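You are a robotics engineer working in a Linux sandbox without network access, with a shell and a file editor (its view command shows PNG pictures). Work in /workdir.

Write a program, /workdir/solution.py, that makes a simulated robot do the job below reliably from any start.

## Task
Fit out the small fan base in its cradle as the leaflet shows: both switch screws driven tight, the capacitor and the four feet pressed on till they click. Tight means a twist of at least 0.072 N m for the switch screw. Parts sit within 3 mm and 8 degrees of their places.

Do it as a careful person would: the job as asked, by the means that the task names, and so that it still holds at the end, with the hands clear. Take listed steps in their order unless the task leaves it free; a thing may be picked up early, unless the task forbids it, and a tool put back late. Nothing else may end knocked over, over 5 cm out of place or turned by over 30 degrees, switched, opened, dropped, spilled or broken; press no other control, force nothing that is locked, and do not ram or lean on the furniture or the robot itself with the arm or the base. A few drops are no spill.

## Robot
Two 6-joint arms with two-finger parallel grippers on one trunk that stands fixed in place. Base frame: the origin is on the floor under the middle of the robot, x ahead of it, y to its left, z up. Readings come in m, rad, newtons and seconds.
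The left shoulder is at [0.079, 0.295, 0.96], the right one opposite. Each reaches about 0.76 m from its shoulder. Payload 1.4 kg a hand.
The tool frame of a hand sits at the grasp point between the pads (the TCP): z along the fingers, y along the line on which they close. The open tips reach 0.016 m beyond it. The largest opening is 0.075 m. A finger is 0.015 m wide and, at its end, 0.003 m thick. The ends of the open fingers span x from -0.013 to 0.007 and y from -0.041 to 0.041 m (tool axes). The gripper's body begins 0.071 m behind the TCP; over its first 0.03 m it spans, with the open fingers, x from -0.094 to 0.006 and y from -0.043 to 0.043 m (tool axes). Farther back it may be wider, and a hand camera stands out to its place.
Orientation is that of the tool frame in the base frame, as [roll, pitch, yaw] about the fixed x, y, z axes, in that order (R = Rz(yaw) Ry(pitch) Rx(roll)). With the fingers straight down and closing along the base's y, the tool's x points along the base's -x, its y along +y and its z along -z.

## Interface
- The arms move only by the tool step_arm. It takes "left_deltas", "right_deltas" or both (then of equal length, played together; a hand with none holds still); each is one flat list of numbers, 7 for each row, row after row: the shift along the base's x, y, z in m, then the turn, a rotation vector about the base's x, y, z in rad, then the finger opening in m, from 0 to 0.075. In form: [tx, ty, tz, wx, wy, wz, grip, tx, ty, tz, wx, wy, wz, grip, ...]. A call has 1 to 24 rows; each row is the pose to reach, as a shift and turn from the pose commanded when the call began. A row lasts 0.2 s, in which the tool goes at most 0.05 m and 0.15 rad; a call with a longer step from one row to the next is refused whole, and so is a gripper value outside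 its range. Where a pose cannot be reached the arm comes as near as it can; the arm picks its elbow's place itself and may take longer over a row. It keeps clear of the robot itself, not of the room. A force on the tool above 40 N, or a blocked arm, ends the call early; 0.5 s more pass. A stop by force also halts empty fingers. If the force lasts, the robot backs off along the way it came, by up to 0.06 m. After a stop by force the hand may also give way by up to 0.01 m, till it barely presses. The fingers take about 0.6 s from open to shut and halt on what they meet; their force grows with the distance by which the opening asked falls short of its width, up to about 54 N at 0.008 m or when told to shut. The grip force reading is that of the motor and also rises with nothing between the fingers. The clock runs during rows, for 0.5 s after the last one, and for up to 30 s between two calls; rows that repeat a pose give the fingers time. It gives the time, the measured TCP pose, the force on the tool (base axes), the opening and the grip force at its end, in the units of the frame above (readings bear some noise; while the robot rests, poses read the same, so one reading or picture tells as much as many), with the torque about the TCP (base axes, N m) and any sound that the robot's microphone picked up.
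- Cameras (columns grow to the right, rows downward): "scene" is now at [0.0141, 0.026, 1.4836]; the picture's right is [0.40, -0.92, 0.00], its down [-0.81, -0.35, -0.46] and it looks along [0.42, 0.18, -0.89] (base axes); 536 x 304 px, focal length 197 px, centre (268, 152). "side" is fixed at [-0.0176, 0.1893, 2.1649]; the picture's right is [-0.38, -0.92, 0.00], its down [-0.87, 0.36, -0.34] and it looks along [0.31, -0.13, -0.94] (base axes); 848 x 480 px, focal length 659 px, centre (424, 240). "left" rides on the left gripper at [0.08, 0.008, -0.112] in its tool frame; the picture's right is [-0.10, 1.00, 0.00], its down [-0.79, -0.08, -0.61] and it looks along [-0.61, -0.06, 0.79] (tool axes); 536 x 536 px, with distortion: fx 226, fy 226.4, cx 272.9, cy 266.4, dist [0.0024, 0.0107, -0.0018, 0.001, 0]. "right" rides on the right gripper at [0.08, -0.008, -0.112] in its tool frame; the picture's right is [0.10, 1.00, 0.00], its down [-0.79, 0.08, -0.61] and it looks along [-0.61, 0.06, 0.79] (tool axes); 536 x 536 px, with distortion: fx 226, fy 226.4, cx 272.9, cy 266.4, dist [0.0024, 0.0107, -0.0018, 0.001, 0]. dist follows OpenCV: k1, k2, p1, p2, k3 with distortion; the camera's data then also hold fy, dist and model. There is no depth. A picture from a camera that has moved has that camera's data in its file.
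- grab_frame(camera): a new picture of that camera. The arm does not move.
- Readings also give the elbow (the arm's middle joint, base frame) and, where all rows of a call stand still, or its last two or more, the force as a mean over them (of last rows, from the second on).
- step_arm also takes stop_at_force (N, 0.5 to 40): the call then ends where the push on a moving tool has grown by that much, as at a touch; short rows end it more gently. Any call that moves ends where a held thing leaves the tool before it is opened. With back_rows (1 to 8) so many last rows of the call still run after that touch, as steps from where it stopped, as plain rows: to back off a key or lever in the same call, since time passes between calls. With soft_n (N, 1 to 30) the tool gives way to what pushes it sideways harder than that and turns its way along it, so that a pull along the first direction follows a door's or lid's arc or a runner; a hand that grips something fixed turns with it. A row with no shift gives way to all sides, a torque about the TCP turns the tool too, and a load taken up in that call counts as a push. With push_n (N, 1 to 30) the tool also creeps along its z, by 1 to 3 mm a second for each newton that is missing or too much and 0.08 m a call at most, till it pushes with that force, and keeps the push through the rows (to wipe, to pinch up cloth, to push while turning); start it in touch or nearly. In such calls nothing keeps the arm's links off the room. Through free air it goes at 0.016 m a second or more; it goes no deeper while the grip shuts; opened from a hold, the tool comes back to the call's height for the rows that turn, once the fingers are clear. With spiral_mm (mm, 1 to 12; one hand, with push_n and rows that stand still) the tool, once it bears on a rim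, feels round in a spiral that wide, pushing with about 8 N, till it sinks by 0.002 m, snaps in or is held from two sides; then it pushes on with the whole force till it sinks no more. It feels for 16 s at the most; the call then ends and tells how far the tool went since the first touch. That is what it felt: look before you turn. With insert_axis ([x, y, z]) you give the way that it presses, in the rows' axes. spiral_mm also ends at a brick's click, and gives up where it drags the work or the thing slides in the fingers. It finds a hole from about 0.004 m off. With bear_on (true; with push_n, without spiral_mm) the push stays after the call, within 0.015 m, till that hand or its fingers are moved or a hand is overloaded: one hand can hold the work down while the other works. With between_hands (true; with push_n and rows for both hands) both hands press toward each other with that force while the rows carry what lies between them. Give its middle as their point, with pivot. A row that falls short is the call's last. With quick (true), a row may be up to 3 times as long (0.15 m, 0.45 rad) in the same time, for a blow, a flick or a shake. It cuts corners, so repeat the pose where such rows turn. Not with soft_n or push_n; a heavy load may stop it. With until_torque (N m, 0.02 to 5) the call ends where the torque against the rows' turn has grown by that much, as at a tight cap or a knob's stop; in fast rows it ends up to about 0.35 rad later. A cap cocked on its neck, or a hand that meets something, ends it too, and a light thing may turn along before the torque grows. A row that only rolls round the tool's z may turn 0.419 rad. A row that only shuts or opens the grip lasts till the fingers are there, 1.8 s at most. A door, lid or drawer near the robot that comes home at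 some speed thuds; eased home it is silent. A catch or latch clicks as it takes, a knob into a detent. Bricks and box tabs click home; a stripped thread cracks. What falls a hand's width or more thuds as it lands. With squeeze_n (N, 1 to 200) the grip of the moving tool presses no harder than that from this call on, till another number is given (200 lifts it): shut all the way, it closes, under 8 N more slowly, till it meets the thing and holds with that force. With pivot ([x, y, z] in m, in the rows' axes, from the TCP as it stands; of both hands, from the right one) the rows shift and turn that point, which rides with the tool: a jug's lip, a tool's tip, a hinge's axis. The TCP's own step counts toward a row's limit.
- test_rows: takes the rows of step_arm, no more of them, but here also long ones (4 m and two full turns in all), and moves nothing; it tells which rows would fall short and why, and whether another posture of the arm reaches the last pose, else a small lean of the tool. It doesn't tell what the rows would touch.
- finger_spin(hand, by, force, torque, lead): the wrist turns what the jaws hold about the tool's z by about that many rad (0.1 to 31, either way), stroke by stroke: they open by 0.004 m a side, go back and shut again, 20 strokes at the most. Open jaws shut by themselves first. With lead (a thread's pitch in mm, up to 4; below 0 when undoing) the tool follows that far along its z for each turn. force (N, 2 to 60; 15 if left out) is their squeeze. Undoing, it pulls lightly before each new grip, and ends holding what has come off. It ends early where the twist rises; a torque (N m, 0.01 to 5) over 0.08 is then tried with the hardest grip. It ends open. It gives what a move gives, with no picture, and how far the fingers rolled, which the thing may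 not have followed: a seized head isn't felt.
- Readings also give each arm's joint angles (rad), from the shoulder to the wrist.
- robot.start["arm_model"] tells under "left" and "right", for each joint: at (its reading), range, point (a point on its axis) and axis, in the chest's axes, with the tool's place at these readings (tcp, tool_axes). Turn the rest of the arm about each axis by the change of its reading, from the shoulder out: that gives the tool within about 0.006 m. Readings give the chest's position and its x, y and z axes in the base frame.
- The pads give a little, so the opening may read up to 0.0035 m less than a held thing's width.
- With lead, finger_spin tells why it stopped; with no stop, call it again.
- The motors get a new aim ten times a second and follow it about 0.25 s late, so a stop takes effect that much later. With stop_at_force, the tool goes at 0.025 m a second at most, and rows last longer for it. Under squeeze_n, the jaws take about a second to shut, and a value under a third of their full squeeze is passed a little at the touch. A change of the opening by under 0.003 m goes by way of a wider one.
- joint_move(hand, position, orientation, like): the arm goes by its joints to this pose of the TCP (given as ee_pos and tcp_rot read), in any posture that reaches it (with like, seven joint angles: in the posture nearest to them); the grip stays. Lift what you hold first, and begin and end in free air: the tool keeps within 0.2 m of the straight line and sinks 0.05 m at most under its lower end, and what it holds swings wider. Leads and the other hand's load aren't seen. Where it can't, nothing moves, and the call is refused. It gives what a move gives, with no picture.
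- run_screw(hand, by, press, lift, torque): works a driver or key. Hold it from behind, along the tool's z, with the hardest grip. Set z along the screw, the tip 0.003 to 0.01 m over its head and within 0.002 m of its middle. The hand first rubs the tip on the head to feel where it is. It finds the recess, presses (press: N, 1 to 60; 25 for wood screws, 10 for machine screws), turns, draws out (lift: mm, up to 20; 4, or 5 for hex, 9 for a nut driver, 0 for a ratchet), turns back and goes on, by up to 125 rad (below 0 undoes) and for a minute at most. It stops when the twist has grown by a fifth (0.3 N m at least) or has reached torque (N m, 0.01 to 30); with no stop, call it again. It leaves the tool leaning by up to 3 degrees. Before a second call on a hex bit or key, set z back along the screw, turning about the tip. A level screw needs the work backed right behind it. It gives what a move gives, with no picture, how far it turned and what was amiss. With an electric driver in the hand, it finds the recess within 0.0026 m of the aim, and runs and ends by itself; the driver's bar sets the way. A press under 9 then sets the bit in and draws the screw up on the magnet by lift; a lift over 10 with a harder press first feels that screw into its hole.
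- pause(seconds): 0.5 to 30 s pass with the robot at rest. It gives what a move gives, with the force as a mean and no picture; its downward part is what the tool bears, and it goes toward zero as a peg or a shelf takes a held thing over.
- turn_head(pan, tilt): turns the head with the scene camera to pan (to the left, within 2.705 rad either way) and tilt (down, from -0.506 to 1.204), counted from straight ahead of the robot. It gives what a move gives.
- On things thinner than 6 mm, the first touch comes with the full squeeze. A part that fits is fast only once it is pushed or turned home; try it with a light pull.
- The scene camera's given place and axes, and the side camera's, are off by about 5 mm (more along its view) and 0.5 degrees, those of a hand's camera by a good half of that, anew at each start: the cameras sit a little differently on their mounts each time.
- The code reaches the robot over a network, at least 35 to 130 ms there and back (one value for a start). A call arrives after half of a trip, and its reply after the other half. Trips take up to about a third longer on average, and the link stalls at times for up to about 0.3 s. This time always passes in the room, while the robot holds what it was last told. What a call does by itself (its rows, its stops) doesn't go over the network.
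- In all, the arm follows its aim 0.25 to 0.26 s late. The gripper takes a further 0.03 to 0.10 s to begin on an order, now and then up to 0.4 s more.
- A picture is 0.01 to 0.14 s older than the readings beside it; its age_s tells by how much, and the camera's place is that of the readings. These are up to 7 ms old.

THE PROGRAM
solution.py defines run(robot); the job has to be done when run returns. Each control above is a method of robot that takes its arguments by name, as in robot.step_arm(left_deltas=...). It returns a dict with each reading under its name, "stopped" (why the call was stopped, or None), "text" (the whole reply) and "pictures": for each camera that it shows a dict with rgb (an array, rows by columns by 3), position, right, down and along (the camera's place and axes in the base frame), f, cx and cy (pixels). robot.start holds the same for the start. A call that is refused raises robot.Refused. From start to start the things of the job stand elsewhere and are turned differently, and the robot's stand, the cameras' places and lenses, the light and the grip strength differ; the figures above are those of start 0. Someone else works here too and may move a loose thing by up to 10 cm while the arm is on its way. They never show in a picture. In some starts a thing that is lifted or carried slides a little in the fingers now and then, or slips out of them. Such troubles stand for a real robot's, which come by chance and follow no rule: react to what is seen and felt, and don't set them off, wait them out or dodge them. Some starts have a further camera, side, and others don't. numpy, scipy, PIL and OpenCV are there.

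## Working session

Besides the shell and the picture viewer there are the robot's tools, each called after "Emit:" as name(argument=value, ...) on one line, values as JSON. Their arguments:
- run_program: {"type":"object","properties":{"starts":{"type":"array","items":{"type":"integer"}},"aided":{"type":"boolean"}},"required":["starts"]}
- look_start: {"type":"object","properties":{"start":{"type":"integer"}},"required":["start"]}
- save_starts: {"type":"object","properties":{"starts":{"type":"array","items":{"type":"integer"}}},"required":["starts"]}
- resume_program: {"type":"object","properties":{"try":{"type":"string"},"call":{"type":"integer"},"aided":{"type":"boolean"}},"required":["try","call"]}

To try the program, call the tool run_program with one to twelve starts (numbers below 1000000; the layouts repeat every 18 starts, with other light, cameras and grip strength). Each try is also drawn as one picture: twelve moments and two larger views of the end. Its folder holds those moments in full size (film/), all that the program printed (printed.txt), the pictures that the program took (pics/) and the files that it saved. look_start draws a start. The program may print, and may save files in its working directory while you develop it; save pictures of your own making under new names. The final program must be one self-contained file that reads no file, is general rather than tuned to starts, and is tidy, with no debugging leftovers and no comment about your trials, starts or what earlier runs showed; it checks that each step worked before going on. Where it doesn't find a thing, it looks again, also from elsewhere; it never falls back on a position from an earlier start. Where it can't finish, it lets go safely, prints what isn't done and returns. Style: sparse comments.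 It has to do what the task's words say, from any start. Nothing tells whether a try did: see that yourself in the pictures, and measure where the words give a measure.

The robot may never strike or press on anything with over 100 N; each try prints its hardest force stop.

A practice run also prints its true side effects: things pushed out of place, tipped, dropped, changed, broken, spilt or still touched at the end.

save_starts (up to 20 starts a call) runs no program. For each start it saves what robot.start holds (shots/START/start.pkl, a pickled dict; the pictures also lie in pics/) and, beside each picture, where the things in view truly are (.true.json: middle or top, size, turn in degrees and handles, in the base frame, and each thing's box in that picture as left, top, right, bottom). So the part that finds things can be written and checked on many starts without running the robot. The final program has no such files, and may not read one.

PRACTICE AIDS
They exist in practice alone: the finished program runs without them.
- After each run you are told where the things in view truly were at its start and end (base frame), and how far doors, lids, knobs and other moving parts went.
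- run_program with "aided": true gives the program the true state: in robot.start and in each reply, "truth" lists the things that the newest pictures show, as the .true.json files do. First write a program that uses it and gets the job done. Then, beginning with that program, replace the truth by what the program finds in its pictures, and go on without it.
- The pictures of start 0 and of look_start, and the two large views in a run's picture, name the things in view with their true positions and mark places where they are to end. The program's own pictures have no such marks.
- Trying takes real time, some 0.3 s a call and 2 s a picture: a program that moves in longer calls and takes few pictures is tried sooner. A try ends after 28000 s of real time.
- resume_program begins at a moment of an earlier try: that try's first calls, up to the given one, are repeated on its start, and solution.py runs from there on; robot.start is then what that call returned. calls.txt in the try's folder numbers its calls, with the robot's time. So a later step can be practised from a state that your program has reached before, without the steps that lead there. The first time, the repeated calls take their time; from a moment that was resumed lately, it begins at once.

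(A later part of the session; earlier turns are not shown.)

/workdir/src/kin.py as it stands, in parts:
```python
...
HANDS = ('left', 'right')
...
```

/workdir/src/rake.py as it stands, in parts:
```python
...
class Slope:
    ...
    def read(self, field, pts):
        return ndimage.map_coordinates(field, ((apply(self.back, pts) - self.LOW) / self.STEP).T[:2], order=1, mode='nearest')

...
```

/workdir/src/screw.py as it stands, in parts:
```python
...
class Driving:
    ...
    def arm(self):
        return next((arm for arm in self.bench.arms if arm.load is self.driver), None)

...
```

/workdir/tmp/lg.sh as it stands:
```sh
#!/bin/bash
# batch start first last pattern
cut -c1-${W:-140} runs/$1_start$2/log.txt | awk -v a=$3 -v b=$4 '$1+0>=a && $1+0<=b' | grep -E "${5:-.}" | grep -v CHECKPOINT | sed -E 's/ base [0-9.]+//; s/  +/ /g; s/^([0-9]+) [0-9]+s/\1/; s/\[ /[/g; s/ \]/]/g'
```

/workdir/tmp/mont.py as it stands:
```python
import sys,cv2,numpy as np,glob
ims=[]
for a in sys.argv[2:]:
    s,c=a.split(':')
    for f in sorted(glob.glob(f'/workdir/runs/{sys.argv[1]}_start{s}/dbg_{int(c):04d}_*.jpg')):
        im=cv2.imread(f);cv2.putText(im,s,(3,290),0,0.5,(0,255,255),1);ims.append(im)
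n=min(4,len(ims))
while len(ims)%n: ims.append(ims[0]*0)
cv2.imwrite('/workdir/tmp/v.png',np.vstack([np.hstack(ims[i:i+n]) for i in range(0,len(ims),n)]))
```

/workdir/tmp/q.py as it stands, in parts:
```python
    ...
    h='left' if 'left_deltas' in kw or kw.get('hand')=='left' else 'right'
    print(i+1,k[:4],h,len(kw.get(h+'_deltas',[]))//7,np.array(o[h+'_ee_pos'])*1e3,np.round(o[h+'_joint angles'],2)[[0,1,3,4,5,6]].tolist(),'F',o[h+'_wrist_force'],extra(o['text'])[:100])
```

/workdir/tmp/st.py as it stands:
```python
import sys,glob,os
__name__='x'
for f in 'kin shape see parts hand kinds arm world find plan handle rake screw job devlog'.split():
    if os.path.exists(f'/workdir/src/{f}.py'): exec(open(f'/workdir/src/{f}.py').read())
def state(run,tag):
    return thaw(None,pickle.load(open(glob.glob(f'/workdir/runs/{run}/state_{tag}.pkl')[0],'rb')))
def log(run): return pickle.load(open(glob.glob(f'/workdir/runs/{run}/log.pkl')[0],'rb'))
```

View /workdir/tmp/v.png

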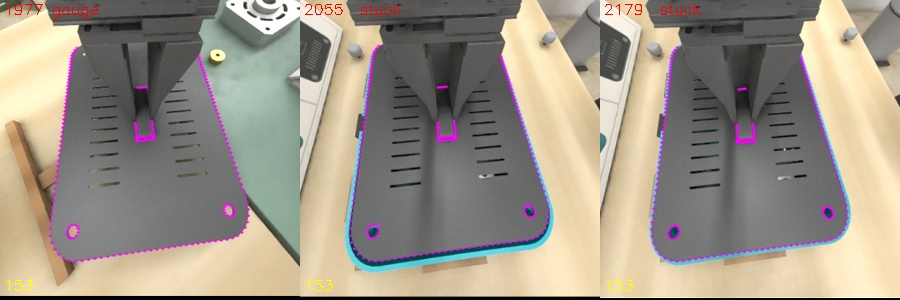

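```bash
cd /workdir; W=170 tmp/lg.sh 035 153 1780 1970 "grommet|dip|shaken|IN|check" | tail -14; cat tmp/tr.py; python tmp/tr.py 035_start153 grommet 1950 2500 | tail -5;  python tmp/tr.py 035_start153 plate 2170 2500 | tail -3; cat src/arm.py
```

```text
1904 dip [6.5 19.2 -5.9] xyz [-0.5 -0.6 2.5] TRUE [12, 1, 2] tilt 1
1904 IN terminal attempt 0
1908 check terminal share 0.85 n 158 [-0. -0.2 -0.5 6.7 -11.7 4.] TRUE [12, 1, 0] tilt 0
1929 dip [-0.9 14.9 -2.6] xyz [-0.4 -0.5 5.5] TRUE [12, 1, 6] tilt 1
1931 shaken [-4.6 0.8 -3.2] xyz [-0.02 -0.86 -0.39] TRUE [12, 0, 0] tilt 0
1931 IN weight attempt 0
1935 check weight share 0.78 n 139 [-0.6 0.1 0.5 -0.2 -0.4 -3.] TRUE [12, 1, 0] tilt 0
1935 move grommet left cost 0.3 tilt 12 None 0.0 
1938 confirm grommet share 0.89 presence 1.00 [-0.5 2.7 1.1]
1943 take grommet left q2 2.27 slack 24 room 6 off 1.0 n 0 [0.5 0.6 -1.1 2. -3.8 9.7] gap 12.3 of 13.3 share 0.91
1958 dip [9.9 12.8 0.7] xyz [-0.4 -0.1 11.3] TRUE [12, 0, 10] tilt 0
1960 shaken [-3. 5.1 -2.4] xyz [-0.01 -0.52 0.55] TRUE [13, 0, 0] tilt 1
1960 IN grommet attempt 0
1964 check grommet share 0.92 n 99 [-0.2 -0.2 -0.1 -6.1 1. 5.3] TRUE [13, 0, -1] tilt 0
exec(open('/workdir/tmp/st.py').read())
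run,name=sys.argv[1:3];a,b=int(sys.argv[3]),int(sys.argv[4])
L=log(run);last=None
for i,c in enumerate(L['calls']):
    if a<=i+1<=b and c[2].get('truth') is not None and c[0]=='grab_frame':
        s=[(t['centre'],t['yaw'],t['tilt']) for t in c[2]['truth'] if name in t['name'] and 'centre' in t and (name!='screw' or 'driver' not in t['name'])]
        if s!=last: print(i+1,s)
        last=s
1954 [([0.424, 0.551, 0.829], -45.0, 1)]
1956 [([0.423, 0.55, 0.829], -45.0, 0)]
1958 [([0.422, 0.55, 0.82], -45.0, 0)]
1960 [([0.423, 0.55, 0.81], -45.0, 1)]
1964 [([0.423, 0.55, 0.809], -45.0, 0)]
2170 [([0.371, 0.5, 0.829], 135.0, 1)]
2176 [([0.37, 0.499, 0.825], 135.0, 1)]
2186 [([0.154, 0.614, 0.748], -159.0, 176)]


# ---------------------------------------------------------------- the arms

FRICTION, SAG = np.array([[9, 32, 18, 16, 16, 12], [0, -4, -4, 0.5, 0, 0]]) * 1e-3
# a short pulse of the aim moves a joint by GAIN times what the pulse has beyond BREAKAWAY
GAIN, BREAKAWAY = np.array([0.8, 0.68, 0.62, 0.54, 0.6, 0.62]), np.array([12, 28, 16, 11, 14.5, 12.5]) * 1e-3
SCATTER = np.array([2.5, 2, 4, 2, 1.3, 1.5]) * 1e-3
STIFFNESS = np.array([80, 80, 80, 40, 10, 10.0])
LOWEST, HIGHEST = np.array([-9, -9, 0.53, -9, -9, -9]), np.array([1.15, 9, 2.55, 9, 9, 9])
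OPEN = 0.075


class Trouble(Exception):
    pass


class Dropped(Trouble):
    pass


class Mishap(Trouble):
    pass


class Missing(Trouble):
    pass


def gravity_torque(chain, F):
    tau = np.zeros(6)
    at = np.array([apply(M, p) for M, p in zip(F, chain.P)])
    ax = np.array([M[:3, :3] @ a for M, a in zip(F, chain.A)])
    masses = ((1, chain.P[1] + (0, 0, 0.13), 1.47), (2, chain.P[2] + (-0.05, 0, 0.12), 0.98), (3, chain.P[3] + (0, 0, 0.04), 0.47),
              (4, chain.wrist, 0.4), (5, apply(chain.home, (-0.04, 0, -0.09)), 0.6))
    for i, p, m in masses:
        lever = apply(F[i], p) - at[:i + 1]
        tau[:i + 1] += 9.81 * m * (ax[:i + 1, 1] * lever[:, 0] - ax[:i + 1, 0] * lever[:, 1])
    return tau


class Arm:
    # errors: joint zeros, sag, gear play, the shoulder's place, the camera's place (6 each)
    USUAL = np.r_[[0] * 6, 0, 0.5, 1.5, 3.5, 3.5, 0, -2.6, -1.8, -0.5, -0.8, -2, -1.4, [0] * 12] * 1e-3
    SPREAD = np.r_[8, 12, 12, 50, 25, 45, 0.1, 0.5, 1, 2, 4, 0.1, 0.4, [0.8] * 5, 2, 2, 2, 2, 2, 0.1, 3, 3, 3, 5, 5, 5] * 1e-3

    def __init__(self, robot, name):
        self.robot, self.name, self.chain = robot, name, Chain(robot.start, name)
        self.side, self.root = self.chain.side, self.chain.P[0]
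        self.note(robot.start)
        self.lens = inv(self.chain.fk(self.q)) @ View(robot.start['pictures'][name]).told
        self.errors, self.sure = self.USUAL.copy(), None
        self.sent, self.grip = self.chain.fk(self.q), min(self.gap, OPEN)
        self.play, self.fix, self.load, self.clicks = np.zeros(6), np.eye(4), None, 0
        self.partner, self.adrift, self.halted = None, True, False
        self.tint, self.tint_doubt, self.dbg = np.array([0.12, -0.23]), 0.4, []
        elbow, wrist = self.chain.P[2:4]
        self.forearm = pose(rot(EY * math.atan2(*(wrist - elbow)[::2])), elbow)

    def note(self, reply):
        """The pose is read more finely than the joints, but says little about a nearly straight elbow: use both."""
        q = np.array(reply[self.name + '_joint angles'])[[0, 1, 3, 4, 5, 6]]
        T, R = self.chain.fk(q), Rotation.from_euler('xyz', reply[self.name + '_tcp_rot']).as_matrix()
        weight = np.repeat([12, 2], 3)
        J = self.chain.jacobian(q) * weight[:, None]
        left = np.r_[reply[self.name + '_ee_pos'] - T[:3, 3], rotvec(R @ T[:3, :3].T)] * weight
        self.q = q + np.linalg.solve(J.T @ J + np.eye(6), J.T @ left)
        self.gap, self.reply = reply[self.name + '_finger_gap'], reply

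    # where the hand truly is

    def links(self, q, play, tau=None):
        e = self.errors
        tau = gravity_torque(self.chain, self.chain.frames(q)) if tau is None else tau
        stand = pose(None, self.root) @ twist(e[18:24]) @ pose(None, -self.root)
        return stand, q + e[:6] + e[6:12] * tau + e[12:18] * play

    def tool(self, q=None):
        stand, true = self.links(self.q, self.play) if q is None else self.links(q, 0)
        return self.fix @ stand @ self.chain.fk(true)

    def mount(self):
        return self.lens @ twist(self.errors[24:])

    def reach(self, tools):
        """For the tool's poses the true joint angles, and the room left to the limits."""
        true, room = self.chain.ik(pose(None, self.root) @ inv(self.fix @ pose(None, self.root) @ twist(self.errors[18:24])) @ tools)
        q = true - self.errors[:6]
        limits = np.minimum(q - np.maximum(self.chain.lo + FRICTION, LOWEST), np.minimum(self.chain.hi - FRICTION, HIGHEST) - q)
        return true, np.minimum(limits.min(-1), np.where(room < 0, room, 9))

    def solve(self, T):
        """The readings at which the tool is at T, and the room left. Out of reach, the hand stays at its height and comes nearer."""
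        true, room = self.reach(T)
        if true[2] < LOWEST[2] - 0.08:
            nearer = np.tile(T, (150, 1, 1))
            nearer[:, :3, 3] += np.outer(np.arange(150) * 0.002, unit(np.r_[(self.root - apply(T, self.chain.wrist_in_tool))[:2], 0]))
            options = self.reach(nearer)[0]
            true = options[np.argmax(options[:, 2] > LOWEST[2] - 0.08)]
        return 2 * true - self.links(true, 0)[1], room

    def measure_mount(self, views):
        """The fingers in the pictures tell how the camera sits on the hand."""
        bare = [copy.copy(v) for v in views]
        for v in bare:
            v.T, v.hiders = self.lens, []
        fit = fit_edges([finger_outline(v.gap / MM) for v in bare], np.eye(4), bare, Arm.SPREAD[24:], (12, 10, 8, 6, 4, 3, 2, 1.5, 1.5))
        if fit.share > 0.5:
            blur = 9 * np.linalg.inv(fit.info + np.eye(6) * 1e2) + np.diag([0.25e-3] * 3 + [1e-3] * 3) ** 2
            A = adjoint(self.lens)
            self.sure = untwist(inv(self.lens) @ inv(fit.T) @ self.lens), A.T @ np.linalg.inv(blur) @ A

    def balls(self, gap=None):
        hand = hand_balls(round((self.grip if gap is None else gap) / MM), self.side)
        if self.load is None:
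            return hand
        pts = apply(self.load.held, self.load.shape.skin)
        return np.vstack([hand, np.c_[pts, np.zeros(len(pts))]])

    def wrist_motor(self, tools):
        wrist = tools[:, :3] @ np.r_[self.chain.wrist_in_tool, 1]
        out = np.cross(tools[:, :3, 2], np.cross(EZ, wrist - self.root))
        return wrist + 0.04 * out / (np.linalg.norm(out, axis=1)[:, None] + 1e-9)

    def solids(self):
        tool = self.tool()
        parts = [(hand_shape(round(self.gap / MM)), tool), (CAMERA, tool @ self.lens), (FOREARM, self.chain.frames(self.q)[2] @ self.forearm)]
        return parts + ([(self.load.shape, tool @ self.load.held)] if self.load else [])

    # moving

    def send(self, aims, grip=None, **options):
        """One row for each of these motor aims, and more where a step would be too long."""
        self.grip = self.grip if grip is None else float(np.clip(grip, 0, OPEN))
        if self.adrift:
            self.anchor()
        far = 2.8 if options.get('quick') else 0.95
        poses, last = [], self.sent
        for q in aims:
            T = self.chain.fk(np.clip(q, np.maximum(self.chain.lo + 0.003, LOWEST - 0.2), self.chain.hi - 0.003))
            d = untwist(inv(last) @ T)
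            n = max(1, math.ceil(max(np.linalg.norm(d[:3]) / 0.05, np.linalg.norm(d[3:]) / 0.15) / far))
            poses += [between(last, T, k / n) for k in range(1, n + 1)]
            last = T
        while poses:
            rows = [np.r_[T[:3, 3] - self.sent[:3, 3], rotvec(T[:3, :3] @ self.sent[:3, :3].T), self.grip] for T in poses[:24]]
            n = next((i for i, r in enumerate(rows) if np.linalg.norm(r[3:6]) > 2.8), len(rows))
            self.note(self.robot.step_arm(**{self.name + '_deltas': np.ravel(rows[:n]).tolist()}, **options))
            self.sent, poses = poses[n - 1], poses[n:]
            self.clicks += 'snap' in self.reply['text']
            self.halted = bool(self.reply['stopped']) or 'out of reach' in self.reply['text']
            if self.halted:
                self.adrift, self.partner.adrift, poses = True, True, []
            if self.load and self.gap < 0.002:
                raise Dropped('the %s has slipped out' % self.load.name)

    def friction(self, q):
        return FRICTION + (0, 0.0028 * (abs(gravity_torque(self.chain, self.chain.frames(q))[1]) - 10), 0, 0, 0, 0)

    def ease(self, q, force=(0, 0, 0), at=None):
        """The motor aim that leaves the joints at ease at q, while the tool presses with this force."""
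        force = force(q) if callable(force) else force
        lever = np.zeros(3) if at is None else apply(pose(self.chain.fk(q)[:3, :3]), at)
        wrench = np.r_[force, np.cross(lever, force)] + (0, 0, 9.81 * self.load.kind.mass if self.load else 0, 0, 0, 0)
        return q + self.chain.jacobian(q).T @ wrench / STIFFNESS + SAG

    def follow(self, path, grip=None, pace=1.0, force=(0, 0, 0), at=None, **options):
        """Along the joint path, with the friction made up for."""
        aims, last = [], self.q
        for q in path:
            d = untwist(inv(self.chain.fk(last)) @ self.chain.fk(q))
            n = max(1, math.ceil(max(np.linalg.norm(d[:3]) / 0.04, np.linalg.norm(d[3:]) / 0.125, abs(q - last).max() / 0.16) / pace))
            for k in range(1, n + 1):
                self.play = np.clip(self.play + (q - last) / n / 0.003, -1, 1)
                step = last + (q - last) * k / n
                aims.append(self.ease(step, force, at) + 0.9 * self.friction(step) * self.play * np.clip(abs(q - last) / 0.004, 0, 1))
            last = q
        self.send(aims + aims[-1:], grip, **options)
        d = untwist(inv(self.chain.fk(last)) @ self.chain.fk(self.q))
        return not self.halted and np.linalg.norm(d[:3]) < 0.025 and np.linalg.norm(d[3:]) < 0.1

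    def shake(self, path, strength, force=(0, 0, 0), at=None):
        """Along the joint path while the motors rock to and fro, which frees the joints from their friction."""
        knots = np.linspace(0, len(strength) - 1, len(path))
        middle = [self.ease(np.array([np.interp(k, knots, column) for column in np.array(path).T]), force, at) for k in range(len(strength))]
        rock = self.friction(self.q) * (1, 1, -1, 1, 1, 1)
        self.play = np.zeros(6)
        self.send([q + rock * s * (-1) ** i for i, (q, s) in enumerate(zip(middle, strength)) for _ in (0, 1)] + middle[-1:], quick=True)

    def dip(self, depth, force=0.0, at=None):
        """Lower the tool by the shoulder alone, on an arc that the other joints' friction keeps exact."""
        ease, step = self.ease(self.q, -EZ * force, at), -depth / self.chain.jacobian(self.q)[2, 1]
        self.play[1] = np.sign(step)
        aim = ease + np.eye(6)[1] * (step + 1.1 * self.friction(self.q)[1] * np.sign(step))
        self.send([(ease + aim) / 2, aim, aim])

    def pulse(self, step, more=0):
        """Move some joints by a small step, while friction keeps the others where they are."""
        before, ease = self.q, self.ease(self.q)
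        kick = np.sign(step) * (BREAKAWAY + self.friction(self.q) - FRICTION + more) + step / GAIN
        self.send([ease + kick] * 2 + [ease + step], quick=True)
        self.play = np.clip(self.play + (self.q - before) / 0.003, -1, 1)

    def settle(self, goal, weights, offset=0, tries=10):
        """Pulse the joints that serve best, till the tool's weighted error (shift and turn, base axes) is under 1.
        goal gives the wanted pose anew after each pulse, as the play in the gears shows only in pictures."""
        more, errors = np.zeros((2, 6)), []
        for turn in range(tries + 1):
            T, tool = goal(), self.tool()
            error = weights @ np.r_[(T - tool)[:3, 3], rotvec(T[:3, :3] @ tool[:3, :3].T)] + offset
            errors.append(np.linalg.norm(error))
            if errors[-1] < 1 or turn == tries or turn > 3 and min(errors[-4:]) > max(2.5, 0.9 * errors[-5]):
                return errors[-1]
            J, best = weights @ self.chain.jacobian(self.q + self.errors[:6]), (np.inf, None)
            risk = 0.02 + 0.15 * np.sum((J * SCATTER) ** 2, 0)
            for chosen in list(itertools.product((0, 1), repeat=6))[1:]:
                A = J * chosen
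                step = np.linalg.solve(A.T @ A + np.eye(6) * 300, A.T @ error)
                cost = np.sum((error - J @ step) ** 2) + 300 * step @ step + np.dot(chosen, np.minimum(risk, 0.7))
                best = min(best, (cost, step), key=lambda b: b[0])
            step, before = best[1] / max(1, abs(best[1]).max() / 0.025), self.q
            way = (step > 0).astype(int), np.arange(6)
            self.pulse(step, more[way])
            if self.halted:
                return 9.0
            more[way] += np.clip((step - self.q + before) * np.sign(step) * 0.6, -0.003, 0.004)
            self.dbg.append((step, self.q - before, error))

    def fingers(self, grip, **options):
        self.send([self.ease(self.q)] * 2, grip, **options)

    def anchor(self):
        """Make the commanded pose known again: a stop resets it for both arms."""
        T, self.adrift = self.chain.fk(self.q), False
        like = list(self.reply[self.name + '_joint angles'])
        turn = Rotation.from_matrix(T[:3, :3]).as_euler('xyz').tolist()
        try:
            self.note(self.robot.joint_move(hand=self.name, position=T[:3, 3].tolist(), orientation=turn, like=like))
        except self.robot.Refused:
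            pass
        self.sent = T


class Rig:
    """Learns the arms' errors and the base's place from every picture that shows the base."""

    def __init__(self, arms, base):
        self.arms, self.base, self.sightings = arms, base, []

    def add(self, view, fit):
        tau = gravity_torque(view.arm.chain, view.arm.chain.frames(view.q))
        blur = 4 * np.linalg.inv(fit.info + np.eye(6) * 1e2) + np.diag([0.25e-3] * 3 + [0.6e-3] * 3) ** 2
        self.sightings.append((view.arm, view.q, view.play, tau, inv(view.T) @ fit.T, blur))
        for _ in range(3 if len(self.sightings) < 16 else 1):
            self.improve()

    def improve(self):
        H, b = np.diag(np.r_[[Arm.SPREAD[k % 30] ** -2 for k in range(60)], 1e2, 1e2, 1e1]), np.zeros(63)
        for i, arm in enumerate(self.arms):
            own = slice(30 * i, 30 * i + 30)
            b[own] = (arm.USUAL - arm.errors) / arm.SPREAD ** 2
            if arm.sure is not None:
                lens = slice(30 * i + 24, 30 * i + 30)
                H[lens, lens] += arm.sure[1]
                b[lens] += arm.sure[1] @ (arm.sure[0] - arm.errors[24:])
        back = inv(self.base)
        for arm, q, play, tau, seen, blur in self.sightings:
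            stand, true = arm.links(q, play, tau)
            F = [back @ stand @ M for M in arm.chain.frames(true)]
            camera = F[-1] @ arm.chain.home @ arm.mount()
            ax = np.array([M[:3, :3] @ a for M, a in zip(F, arm.chain.A)])
            joints = np.c_[np.cross([apply(M, p) for M, p in zip(F, arm.chain.P)], ax), ax].T
            J, k = np.zeros((6, 63)), 30 * self.arms.index(arm)
            J[:, k:k + 30] = np.hstack([joints, joints * tau, joints * play, adjoint(back @ pose(None, arm.root)), adjoint(camera)])
            J[:, 60:] = -np.eye(6)[:, [0, 1, 5]]
            r = untwist(camera @ seen)
            W = np.linalg.inv(blur + joints @ joints.T * 1e-3 ** 2)
            if sum(s[0] is arm for s in self.sightings) > 3:
                W = W / max(1, r @ W @ r / 20) ** 0.8
            H += J.T @ W @ J
            b -= J.T @ W @ r
        x = np.linalg.solve(H, b)
        for i, arm in enumerate(self.arms):
            arm.errors = arm.errors + x[30 * i:30 * i + 30]
        self.base = self.base @ flat(x[60], x[61], 0, x[62])
```

```bash
cd /workdir; for p in plate grommet switch weight terminal capacitor key screw foot; do echo -n "$p: "; cat runs/03[345]_start*/log.txt | grep -E " IN .*$p attempt" | awk '{print $NF}' | sort -n | uniq -c | awk '{printf "%s×%s ", $2,$1}'; echo; done
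cat > tmp/jq.py <<'E'
exec(open('/workdir/tmp/st.py').read())
run,hand=sys.argv[1:3];L=log(run);W=state(run,'survey');arm=W.arms[HANDS.index(hand)]
print('lo',arm.chain.lo.round(2),'hi',arm.chain.hi.round(2),'err',arm.errors[:6].round(3))
for n in map(int,sys.argv[3:]):
    r=next(L['calls'][k][2] for k in range(n-1,-1,-1) if hand+'_joint angles' in L['calls'][k][2])
    print(n,np.array(r[hand+'_joint angles'])[[0,1,3,4,5,6]],r[hand+'_wrist_force'],r['stopped'],r[hand+'_finger_gap'])
E
python tmp/jq.py 035_start153 left 1443 1445 1447 1449 1451 1453 1455 1485 1487 1489 1497; W=150 tmp/lg.sh 035 153 1779 1860 "depth|EXC|point|stood|relay|take dr" | tr '\n' ';' | cut -c1-1200;  python tmp/jq.py 035_start148 left 495 500 504
```

```text
plate: 0×8 1×6 4×1 5×3 6×2 10×1 
grommet: 0×18 1×2 2×1 3×2 
switch: 0×22 1×1 
weight: 0×18 1×4 2×1 
terminal: 0×23 
capacitor: 0×22 1×1 
key: 0×80 1×13 2×1 8×1 
screw: 0×36 1×3 2×2 6×1 
foot: 0×69 1×12 4×3 5×1 6×2 7×1 10×1 
lo [-2.6 -1.5  0.  -1.5  0.  -2.1] hi [3.  2.1 3.  1.5 3.1 2.1] err [-0.  -0.  -0.   0.1 -0.   0. ]
1443 [-0.1  0.8  1.1  0.4  1.6 -0. ] [-10.1, -1.7, -1.0] None 0.0202
1445 [-0.1  0.8  1.1  0.4  1.6 -0.1] [1.3, -0.6, 2.6] None 0.0202
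1447 [-0.1  0.8  1.2  0.3  1.6 -0.1] [7.2, 1.0, 0.3] None 0.0202
1449 [-0.1  0.8  1.2  0.3  1.6 -0.1] [7.5, 1.6, -0.3] None 0.0202
1451 [-0.1  0.8  1.2  0.3  1.6 -0. ] [3.7, 0.2, -0.6] None 0.0202
1453 [-0.1  0.8  1.2  0.3  1.6 -0. ] [8.1, 0.4, -1.0] None 0.0202
1455 [-0.1  0.8  1.2  0.3  1.6 -0. ] [1.3, 0.8, -1.1] None 0.0202
1485 [-0.1  0.8  1.2  0.3  1.6 -0.1] [0.0, 0.6, 4.2] None 0.0202
1487 [-0.1  0.8  1.2  0.3  1.6 -0.1] [-11.5, -1.6, -1.5] None 0.0202
1489 [-0.1  0.8  1.2  0.3  1.6 -0.1] [6.4, 1.4, 0.2] None 0.0202
1497 [-0.1  0.8  1.2  0.3  1.6 -0.1] [5.4, 0.5, -0.6] None 0.0202
1779 depth [-3. -1.5 -0.6] [([0.655, 0.37, 0.851], -21.0, 1)];1793 point 5.0 n 6 q2 1.26 [-4.3 -0.4 0.6];1803 point 4.9 n 4 q2 1.21 [-3.9 -0.4 3.1];1805 point 0.8 n 0 q2 1.15 [1. 0.2 4.4];1808 depth [-7.6 -1.1 -0.5] [([0.649, 0.37, 0.851], -20.0, 0)];1809 EXC the driver does not go into its stand;1827 point 1.0 n 5 q2 1.10 [0.6 0. 3.7];1830 depth [1.9 1.4 -12.2] [([0.655, 0.372, 0.84], -20.0, 2)];1832 depth [0.1 -0.3 -40.] [([0.645, 0.37, 0.811], -20.0, 3)];1835 stood deep 40.0 yaw off home -0 [([0.645, 0.37, 0.811], -20.0, 3)];
lo [-2.6 -1.5  0.  -1.5  0.  -2.1] hi [3.  2.1 3.  1.5 3.1 2.1] err [ 0.   0.  -0.  -0.1 -0.   0. ]
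495 [ 0.7  1.3  0.5  0.3  1.6 -0. ] [0.9, 0.1, -0.7] None 0.0748
500 [ 0.7  1.4  0.5  0.3  1.6 -0. ] [-1.6, 0.8, 0.0] None 0.0748
504 [ 0.7  1.4  0.4  0.3  1.6 -0. ] [5.3, -5.3, -3.7] None 0.0748
```

```bash
cd /workdir; W=170 tmp/lg.sh 035 142 0 1830 "relay|direct|first|take driver|in hand|stood|EXC|MISHAP|TIGHT|search|sight|slide|pushed over|DROP" | awk '$1>1000' | cut -c1-150 | head -60; python tmp/tr.py 035_start142 screwdriver 1000 2000 | tail -12
```

```text
1079 relay [-56. 81. 76.8] left 48.0 0.1
1099 stood deep 14.2 yaw off home 44 [([0.453, 0.115, 0.868], -21.0, 9)]
1103 sight share 0.88 n 110 lean [-107.6 -123.3] tip z 803.4 []
1105 sight share 0.87 n 123 lean [-102.3 -124.8] tip z 803.0 []
1107 sight share 0.91 n 123 lean [-94.9 -129.2] tip z 803.1 []
1109 sight share 0.91 n 123 lean [-92.7 -130.] tip z 803.0 []
1110 take driver left off 0.6 gap 20.8 []
1111 pushed over -2.5 95.19285482422343
1113 in hand share 0.92 [-0.2 -0. -0.2 7.2 0. -0.] grip [-0.7 -0. -0.3 -6.7 -81.9 6.5] []
1154 TIGHT 25 down 5.5
1763 relay [-56. -81. 76.8] right 48.0 0.1
1789 stood deep 38.6 yaw off home 27 []
1793 sight share 0.29 n 115 lean [-2. 99.1] tip z 802.9 []
1795 sight share 0.43 n 114 lean [-49.5 135.5] tip z 802.8 [([0.415, -0.091, 0.751], 77.0, 90)]
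1797 sight share 0.23 n 121 lean [-55. 143.3] tip z 802.7 [([0.415, -0.091, 0.751], 77.0, 90)]
1797 sight share 0.34 n 119 lean [-155.1 156.3] tip z 803.1 [([0.415, -0.091, 0.751], 77.0, 90)]
1799 sight share 0.21 n 123 lean [-40.6 124.1] tip z 802.6 []
1799 sight share 0.35 n 123 lean [-86.3 213.1] tip z 802.7 []
1801 sight share 0.22 n 121 lean [-41.1 116.8] tip z 801.6 []
1801 sight share 0.36 n 119 lean [-65.6 212.2] tip z 803.4 []
1803 sight share 0.34 n 123 lean [-56.8 203.1] tip z 803.5 []
1803 sight share 0.31 n 122 lean [-100. 147.4] tip z 803.1 []
1805 sight share 0.30 n 124 lean [-58.6 210.1] tip z 804.0 []
1805 sight share 0.36 n 125 lean [-50.2 201.5] tip z 805.0 []
1807 sight share 0.32 n 125 lean [-48.9 206.6] tip z 804.9 []
1807 sight share 0.32 n 125 lean [-68.8 190.7] tip z 805.1 []
1808 take driver right off 0.8 gap 0.0 []
1810 MISHAP the driver is not gripped
1810 relay [-56. -81. 76.8] right 48.0 0.1
1812 sight share 0.36 n 122 lean [35.3 207.6] tip z 805.5 []
1814 sight share 0.26 n 125 lean [29.3 206.5] tip z 805.2 []
1814 sight share 0.35 n 125 lean [153.8 339.3] tip z 805.6 []
1816 sight share 0.27 n 127 lean [172. 325.8] tip z 806.5 []
1816 sight share 0.32 n 127 lean [229.4 251.4] tip z 807.1 []
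1818 sight share 0.24 n 127 lean [163.9 332.6] tip z 807.0 []
1818 sight share 0.28 n 109 lean [120.4 488.5] tip z 806.9 []
1819 take driver right off 1.0 gap 0.0 []
1821 MISHAP the driver is not gripped
1821 search [] missing ['driver']
1823 search [('driver', 1, 1.5)] missing []
1825 search [('driver', 1, 1.7)] missing []
1825 EXC the driver is out of reach
1829 search [] missing ['driver']
1773 [([0.453, -0.035, 0.885], -21.0, 7)]
1777 [([0.453, -0.035, 0.886], -21.0, 7)]
1779 [([0.453, -0.036, 0.886], -21.0, 7)]
1782 []
1786 [([0.455, -0.032, 0.844], -21.0, 9)]
1793 []
1795 [([0.415, -0.091, 0.751], 77.0, 90)]
1799 []
1833 [([0.415, -0.091, 0.751], 77.0, 90)]
1837 []
1852 [([0.415, -0.091, 0.751], 77.0, 90)]
1855 []
```

```bash
cd /workdir; W=200 tmp/lg.sh 035 142 1154 1790 "point|dip|end|drawn|depth|relay|slide|unwound" | awk '$1<1290 || $1>1700' | sed -E 's/\(np.float64\(([0-9.]+)\)/(\1/g' | cut -c1-150 | head -75; python tmp/tr.py 035_start142 screw 1150 1800 | tail -3
```

```text
1154 drawn 0.290449008754301 [0.63 0.63 -0.21] [-0.7 1.3 0.] 0.0 []
1163 point 0.4 n 2 q2 0.96 [1.1 -1.4 5.2]
1165 dip 0 [0. -0.1 -1.2] aside [0. 0.]
1171 end 0 [1.3 0. -3.9] sunk 3.1 felt [0.08, 0.1, 0.1, 0.1, 0.1] lean 44 [(0.797, -5.0)]
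1186 point 1.0 n 6 q2 0.95 [0.6 -1.1 3.4]
1188 dip 1 [0.2 0. -1.1] aside [0. 0.]
1194 end 1 [1.5 0. -4.3] sunk 3.3 felt [0.1, 0.08, 0.09, 0.08, 0.08] lean 45 [(0.797, -95.0)]
1209 point 1.2 n 6 q2 0.97 [0.5 -0.7 2.9]
1211 dip 2 [0.3 0.1 -1.3] aside [0. 0.]
1217 end 2 [1.8 0.1 -4.4] sunk 3.1 felt [0.09, 0.12, 0.11, 0.08, 0.06] lean 46 [(0.797, 175.0)]
1228 point 0.9 n 4 q2 1.00 [0.7 -1.5 5.6]
1230 dip 3 [0.2 0. -1.2] aside [0. 0.]
1236 end 3 [1.6 -0.1 -4.6] sunk 3.1 felt [0.09, 0.09, 0.1, 0.11, 0.03] lean 47 [(0.796, 86.0)]
1247 point 1.0 n 4 q2 1.01 [0.8 -1.8 5.1]
1249 dip 4 [0.1 0. -1.2] aside [0. 0.]
1255 end 4 [1.4 -0.1 -4.7] sunk 3.0 felt [0.08, 0.11, 0.11, 0.12, 0.07] lean 48 [(0.796, -4.0)]
1268 point 0.6 n 5 q2 1.04 [1.5 -1.2 5.]
1270 dip 5 [0.5 0.2 -1.1] aside [0. 0.]
1276 end 5 [1.8 0. -5.1] sunk 3.2 felt [0.11, 0.12, 0.14, 0.1, 0.03] lean 48 [(0.796, -94.0)]
1707 point 1.7 n 6 q2 1.42 [-0.1 -0.2 2.4]
1709 dip 27 [-2.6 7.9 -17.] aside [2.5 2.]
1710 end 27 [0.9 7.2 -21.5] sunk 17.0 felt [] lean 69 [(0.792, 20.0)]
1725 point 0.6 n 6 q2 1.44 [0.9 -1.4 5.5]
1727 dip 28 [-4.5 1.2 -15.3] aside [-2.5 -2.]
1728 end 28 [-3.5 2.1 -19.6] sunk 15.3 felt [] lean 69 [(0.792, 20.0)]
1743 point 0.8 n 6 q2 1.44 [0.9 -0.8 5.4]
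1745 dip 29 [-0.2 4. -17.2] aside [2.5 -2.]
1746 end 29 [1.1 3.1 -21.4] sunk 17.2 felt [] lean 69 [(0.792, 20.0)]
1759 point 0.6 n 5 q2 1.44 [0.8 -1. 4.7]
1761 dip 30 [-6.4 5.7 -16.8] aside [-2.5 2.]
1762 end 30 [-3.6 6.7 -21.3] sunk 16.8 felt [] lean 69 [(0.792, 20.0)]
1763 relay [-56. -81. 76.8] right 48.0 0.1
1779 point 1.1 n 6 q2 1.96 [0.3 -0.3 3.8]
1782 depth [-2.7 7.2 -24.9] []
1784 depth [0.1 3.2 -38.3] []
1786 depth [4.6 -0.8 -38.6] [([0.455, -0.032, 0.844], -21.0, 9)]
1786 [([0.481, 0.101, 0.792], 20.0, 0)]
1793 [([0.481, 0.101, 0.792], 20.0, 0), ([0.481, -0.021, 0.793], 98.0, 0)]
1795 [([0.481, -0.021, 0.793], 98.0, 0)]
```

```bash
cd /workdir; W=200 tmp/lg.sh 035 142 1290 1640 "dip|end|slide|point" | sed -E 's/\(np.float64\(([0-9.]+)\)/(\1/g' | cut -c1-130 | head -70;  python tmp/tr.py 035_start142 screwdriver 1440 1790 | awk 'NR%4==0' | tail -12; ls runs/035_start142/dbg_1[3-7]*
```

```text
1291 point 1.4 n 6 q2 1.06 [0.3 -1.2 2.8]
1293 dip 6 [0.4 -0. -1.3] aside [0. 0.]
1299 end 6 [1.8 -0.1 -5.2] sunk 3.1 felt [0.06, 0.1, 0.09, 0.12, 0.04] lean 49 [(0.796, 176.0)]
1314 point 2.0 n 6 q2 1.04 [1.9 -3. 6.2]
1316 dip 7 [0.9 0. -1.5] aside [0. 0.]
1322 end 7 [2. -0.2 -5.5] sunk 3.2 felt [0.1, 0.06, 0.1, 0.07, 0.09] lean 50 [(0.796, 87.0)]
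1333 point 0.9 n 4 q2 1.10 [0.9 -1.7 4.5]
1335 dip 8 [0.5 0. -1.3] aside [0. 0.]
1341 end 8 [1.8 -0.1 -5.6] sunk 3.1 felt [0.05, 0.07, 0.12, 0.11, 0.06] lean 51 [(0.795, -2.0)]
1350 point 0.7 n 3 q2 1.11 [0.9 -1.6 4.8]
1352 dip 9 [0.4 0. -1.4] aside [0. 0.]
1358 end 9 [1.8 0. -5.7] sunk 3.0 felt [0.13, 0.09, 0.1, 0.11, 0.08] lean 52 [(0.795, -92.0)]
1373 point 1.1 n 6 q2 1.12 [0.9 -2. 5.4]
1375 dip 10 [0.4 -0.1 -1.5] aside [0. 0.]
1381 end 10 [1.9 -0. -6.] sunk 3.2 felt [0.06, 0.11, 0.1, 0.08, 0.09] lean 53 [(0.795, 178.0)]
1396 point 1.7 n 6 q2 1.14 [-0.2 -0.1 2.7]
1398 dip 11 [0.4 0.1 -1.3] aside [0. 0.]
1404 end 11 [2. 0.1 -6.1] sunk 3.1 felt [0.11, 0.12, 0.12, 0.11, 0.1] lean 54 [(0.795, 88.0)]
1415 point 0.5 n 4 q2 1.18 [1.1 -1.3 4.6]
1417 dip 12 [0.6 0.1 -1.5] aside [0. 0.]
1423 end 12 [2. 0.1 -6.2] sunk 3.0 felt [0.08, 0.14, 0.12, 0.12, 0.11] lean 55 [(0.795, -2.0)]
1438 point 1.0 n 6 q2 1.19 [0.7 -1.5 4.]
1440 dip 13 [0.4 0. -1.4] aside [0. 0.]
1446 end 13 [1.8 0.1 -6.4] sunk 3.1 felt [0.05, 0.08, 0.13, 0.13, 0.09] lean 56 [(0.794, -91.0)]
1459 point 0.6 n 5 q2 1.21 [1.1 -1.3 4.9]
1461 dip 14 [0.8 0.1 -1.5] aside [0. 0.]
1467 end 14 [2.8 0.1 -6.6] sunk 3.1 felt [0.14, 0.08, 0.08, 0.16, 0.05] lean 57 [(0.794, 179.0)]
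1478 point 0.5 n 4 q2 1.24 [1.1 -1.1 4.5]
1480 dip 15 [0.7 0.2 -1.4] aside [0. 0.]
1486 end 15 [5.4 0.3 -7.] sunk 3.3 felt [0.06, 0.1, 0.14, 0.13, 0.08] lean 58 [(0.794, 89.0)]
1501 point 1.3 n 6 q2 1.29 [0.7 -1.6 3.5]
1503 dip 16 [0.5 -0.1 -1.4] aside [0. 0.]
1509 end 16 [5. 0.1 -7.] sunk 3.0 felt [0.1, 0.08, 0.1, 0.1, 0.07] lean 61 [(0.794, 0.0)]
1516 point 0.9 n 2 q2 1.35 [0.9 -0.7 3.5]
1518 dip 17 [0.4 0. -1.2] aside [0. 0.]
1524 end 17 [4.9 0.2 -7.] sunk 2.9 felt [0.11, 0.13, 0.07, 0.14, 0.11] lean 64 [(0.794, -89.0)]
1535 point 0.9 n 4 q2 1.39 [0.8 -0.8 3.5]
1537 dip 18 [0.5 -0. -1.4] aside [0. 0.]
1543 end 18 [4.9 0.2 -7.] sunk 2.8 felt [0.07, 0.06, 0.1, 0.1, 0.1] lean 67 [(0.793, -177.0)]
1554 point 0.7 n 4 q2 1.43 [0.8 -1.5 4.9]
1556 dip 19 [0.7 -0. -1.4] aside [0. 0.]
1562 end 19 [8.5 0.3 -6.8] sunk 2.6 felt [0.1, 0.12, 0.13, 0.11, 0.09] lean 69 [(0.793, 96.0)]
1577 point 1.4 n 6 q2 1.43 [1.1 -2.1 4.3]
1579 dip 20 [0.1 0.2 -4.7] aside [0. 0.]
1585 end 20 [12.4 -6.3 -8.8] sunk 4.3 felt [0.07, 0.13, 0.16, 0.18, 0.15] lean 69 [(0.793, 98.0)]
1600 point 0.9 n 6 q2 1.44 [0.5 -0.7 3.8]
1602 dip 21 [2.2 2.3 -4.7] aside [2.5 0.]
1608 end 21 [13.4 -6.9 -9.1] sunk 4.5 felt [0.09, 0.13, 0.12, 0.14, 0.14] lean 69 [(0.793, 98.0)]
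1621 point 0.8 n 5 q2 1.44 [0.7 -1.4 5.4]
1623 dip 22 [-5.2 2.6 -13.3] aside [-2.5 0.]
1624 end 22 [-3.9 3.5 -17.7] sunk 13.3 felt [] lean 69 [(0.792, 20.0)]
1639 point 1.1 n 6 q2 1.44 [1.1 -2.2 6.7]
1627 []
1663 []
1695 []
1731 []
1765 [([0.451, -0.033, 0.901], -20.0, 8)]
1777 [([0.453, -0.035, 0.886], -21.0, 7)]
runs/035_start142/dbg_1423_0.jpg
runs/035_start142/dbg_1543_0.jpg
runs/035_start142/dbg_1660_0.jpg
runs/035_start142/dbg_1762_0.jpg
runs/035_start142/dbg_1793_0.jpg
runs/035_start142/dbg_1795_0.jpg
runs/035_start142/dbg_1797_0.jpg
runs/035_start142/dbg_1799_0.jpg
```

```bash
cd /workdir; cat > tmp/pq.py <<'E'
exec(open('/workdir/tmp/st.py').read())
np.set_printoptions(precision=1,suppress=True,linewidth=200)
run,hand,a,b=sys.argv[1:5];L=log(run);last=None
for n in range(int(a),int(b)):
    c=L['calls'][n-1];r=c[2]
    if hand+'_joint angles' in r:
        q=np.array(r[hand+'_joint angles'])[[0,1,3,4,5,6]]*1e3
        if last is not None: print(n,len(c[1].get(hand+'_deltas',[]))//7,q-last,np.array(r[hand+'_ee_pos'])*1e3,r[hand+'_wrist_force'])
        last=q
E
python tmp/pq.py 035_start153 left 1484 1526
python - <<'E'
exec(open('/workdir/tmp/st.py').read())
np.set_printoptions(precision=1,suppress=True,linewidth=200)
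W=state('035_start153','11');d=W.arms[0].dbg
print(len(d))
for s,m,e in d[-40:-22]: print(s*1e3,m*1e3,e)
E
for s in 138 140 141 143 144 150 151 153 154; do echo -n "$s: "; grep -E " end [0-9]+ |TIGHT" runs/035_start$s/log.txt | awk '{ if ($3=="TIGHT") {printf "%s→%s (%d, x̄ %.1f) | ", f, l, n, sx/n; n=0; sx=0} else { match($0,/lean [0-9]+/); v=substr($0,RSTART+5,RLENGTH-5); match($0,/\[ *-?[0-9.]+/); x=substr($0,RSTART+1,RLENGTH-1); sx+=x; if (!n) f=v; l=v; n++ } }'; echo; done
```

```text
1486 3 [  4.   6. -33.  35.  11.   0.] [661.1 374.2 899.6] [-11.5, -1.6, -1.5]
1488 3 [ -2.   5.  -5. -21. -14.   0.] [666.2 373.2 902.2] [6.4, 1.4, 0.2]
1490 3 [  0.   0.  23. -20.   3.   0.] [664.3 373.4 895.9] [6.0, 0.8, -0.3]
1492 3 [ 0. -2.  1.  0. -1.  0.] [664.2 373.6 896.2] [4.1, -0.6, -1.4]
1494 3 [ 0.  0. -7.  4.  0. -1.] [665.1 374.  898.1] [6.6, 1.9, 0.5]
1496 3 [-2.  0.  2.  0.  0.  0.] [664.6 374.6 897.8] [5.4, 0.5, -0.6]
1498 5 [  2.   2. -42.  63.   3.   0.] [662.2 373.7 904.4] [0.5, 0.3, 2.3]
1500 3 [  0.   0.   9. -30.   0.   1.] [666.2 374.5 905.6] [4.4, 0.1, 0.8]
1502 3 [  0.   0.  19. -16.   0.   2.] [664.9 374.2 900. ] [4.0, -0.1, 0.3]
1504 3 [ 0.  3. -2.  0.  0.  0.] [665.  374.3 899.1] [5.8, 0.5, 0.2]
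1506 3 [0. 0. 0. 0. 0. 0.] [665.  374.3 899.1] [5.6, 0.5, 0.0]
1508 3 [0. 0. 0. 0. 0. 0.] [664.9 374.5 899. ] [2.8, -0.1, -0.9]
1510 4 [  0.   0. -22.  46.   2.   0.] [661.  374.  900.4] [1.7, 0.1, 2.3]
1512 3 [ -2.   7.   0. -32.  -7.   0.] [667.1 374.1 901.2] [5.3, 0.5, 0.0]
1514 3 [  0.   0.  15. -10.   7.   0.] [665.  375.3 896.6] [8.1, 1.6, -0.1]
1516 3 [  2. -21.   9. -11.  -4.   0.] [666.5 374.5 907.3] [5.0, 0.7, 0.5]
1518 3 [-2.  0. 16. -7.  0. -2.] [664.2 374.4 901.8] [4.0, 0.8, -0.3]
1520 3 [0. 2. 0. 0. 0. 0.] [664.2 374.5 901.5] [5.2, 0.1, -0.2]
1522 5 [  2.   7. -35.  60.   2.   0.] [660.5 373.8 902.4] [1.2, -0.3, 1.8]
1523 3 [ 0.  5. 10. -2.  0.  0.] [657.8 373.3 894.6] [0.0, 0.8, 5.2]
1524 9 [  0.  -7.  28. -49.   0.   0.] [661.6 374.  895.7] [-3.4, 0.3, 2.4]
0
138: 64→71 (27, x̄ 0.5) | 71→77 (25, x̄ 0.5) | 
140: 38→45 (26, x̄ 0.6) | 45→54 (26, x̄ 0.7) | 
141: 44→68 (25, x̄ 1.8) | 68→79 (26, x̄ 0.8) | 
143: 70→60 (26, x̄ 1.6) | 60→77 (27, x̄ 1.2) | 
144: 44→64 (26, x̄ 1.5) | 65→73 (26, x̄ 0.6) | 
150: 44→58 (26, x̄ 1.1) | 59→68 (26, x̄ 0.7) | 
151: 43→54 (25, x̄ 0.9) | 54→74 (26, x̄ 1.5) | 
153: 30→32 (26, x̄ 0.2) | 32→34 (26, x̄ 0.0) | 
154: 58→76 (26, x̄ 1.4) | 77→75 (30, x̄ 1.1) | 
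```

```bash
cd /workdir; W=170 tmp/lg.sh 035 148 470 560 | head -40; python tmp/mont.py 035 148:$(grep -m1 " sight" runs/035_start148/log.txt | cut -d' ' -f1) 148:504 148:506
```

```text
477 aim 0.7 n 4 q2 0.93 [1.4 1. 11.5] aside [0. 0.]
479 dip [16. 11.8 3.1] xyz [-0.05 0.33 0.07] TRUE [-13, 16, 0] tilt 0
479 IN screw attempt 0
483 check screw share 0.86 n 36 [-0. -0. 0.6 2.7 -9.2 0.] TRUE [-12, 16, 0] tilt 0
483 STEP 9
483 STEP 10
483 direct left 63.0 0.1 [-35.4 -45.4]
488 block share 0.95 n 235 [1.7 0.9 0.]
488 sight share 0.80 n 85 lean [143.4 -48.8] tip z 745.0 [([0.596, -0.139, 0.811], -90.0, 1)]
490 block share 0.98 n 249 [0.9 -5.4 -0.6]
490 sight share 0.71 n 97 lean [130. -64.] tip z 744.5 [([0.596, -0.139, 0.811], -90.0, 1)]
492 block share 0.98 n 244 [1.9 -1.6 0.4]
492 sight share 0.70 n 102 lean [124.2 -63.4] tip z 745.4 [([0.596, -0.139, 0.811], -90.0, 1)]
494 block share 0.97 n 245 [0.57 -0.58 0.19]
494 sight share 0.70 n 102 lean [124.3 -63.5] tip z 745.5 [([0.596, -0.139, 0.811], -90.0, 1)]
496 block share 1.00 n 244 [2. -1.5 -0.]
496 sight share 0.72 n 102 lean [125.4 -63.6] tip z 745.4 [([0.596, -0.139, 0.811], -90.0, 1)]
498 block share 0.98 n 247 [0.1 0.27 -0.29]
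498 sight share 0.74 n 102 lean [126.2 -64.8] tip z 745.3 [([0.596, -0.139, 0.811], -90.0, 1)]
500 block share 0.98 n 245 [1.9 -1.8 1.4]
500 sight share 0.73 n 100 lean [128.5 -65.2] tip z 746.4 [([0.596, -0.139, 0.811], -90.0, 1)]
502 block share 0.51 n 245 [0.88 -0.53 0.76]
502 sight share 0.50 n 98 lean [122.7 -65.9] tip z 747.1 [([0.596, -0.139, 0.811], -90.0, 1)]
504 block share 0.95 n 244 [3.8 -3. 1.]
504 sight share 0.72 n 100 lean [124.5 -64.4] tip z 749.4 [([0.596, -0.139, 0.811], -90.0, 1)]
505 take driver left off 14.1 gap 22.2 [([0.596, -0.14, 0.811], -90.0, 1)]
506 block share 0.98 n 245 [0.8 -0.7 1.4]
508 in hand share 0.58 [-0. -0.6 0. -3.1 -0.1 -0.] grip [8.7 0. 19.6 0. 107.1 0.] [([0.59, -0.135, 0.859], -90.0, 1)]
510 block share 0.27 n 259 [0.4 7.3 -0.]
510 search [] missing []
510 EXC the tool block is not to be found
510 relay [-56. -81. 76.8] left 48.0 0.1
521 point 0.9 n 3 q2 2.37 [0.7 -0.6 4.3]
524 depth [2.1 -1.9 -1.6] [([0.455, 0.062, 0.882], -83.0, 10)]
530 point 0.7 n 2 q2 2.36 [1.6 -1.4 5.6]
533 depth [4.8 -2.8 -7.9] [([0.458, 0.06, 0.875], -83.0, 10)]
535 depth [1.5 -1.6 -16.2] [([0.457, 0.062, 0.868], -83.0, 12)]
537 depth [3.2 -1.2 -20.5] [([0.458, 0.062, 0.864], -83.0, 13)]
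539 depth [3.6 -1.9 -24.8] [([0.458, 0.062, 0.86], -83.0, 13)]
541 depth [4. -2.5 -27.7] [([0.459, 0.061, 0.857], -83.0, 13)]
```

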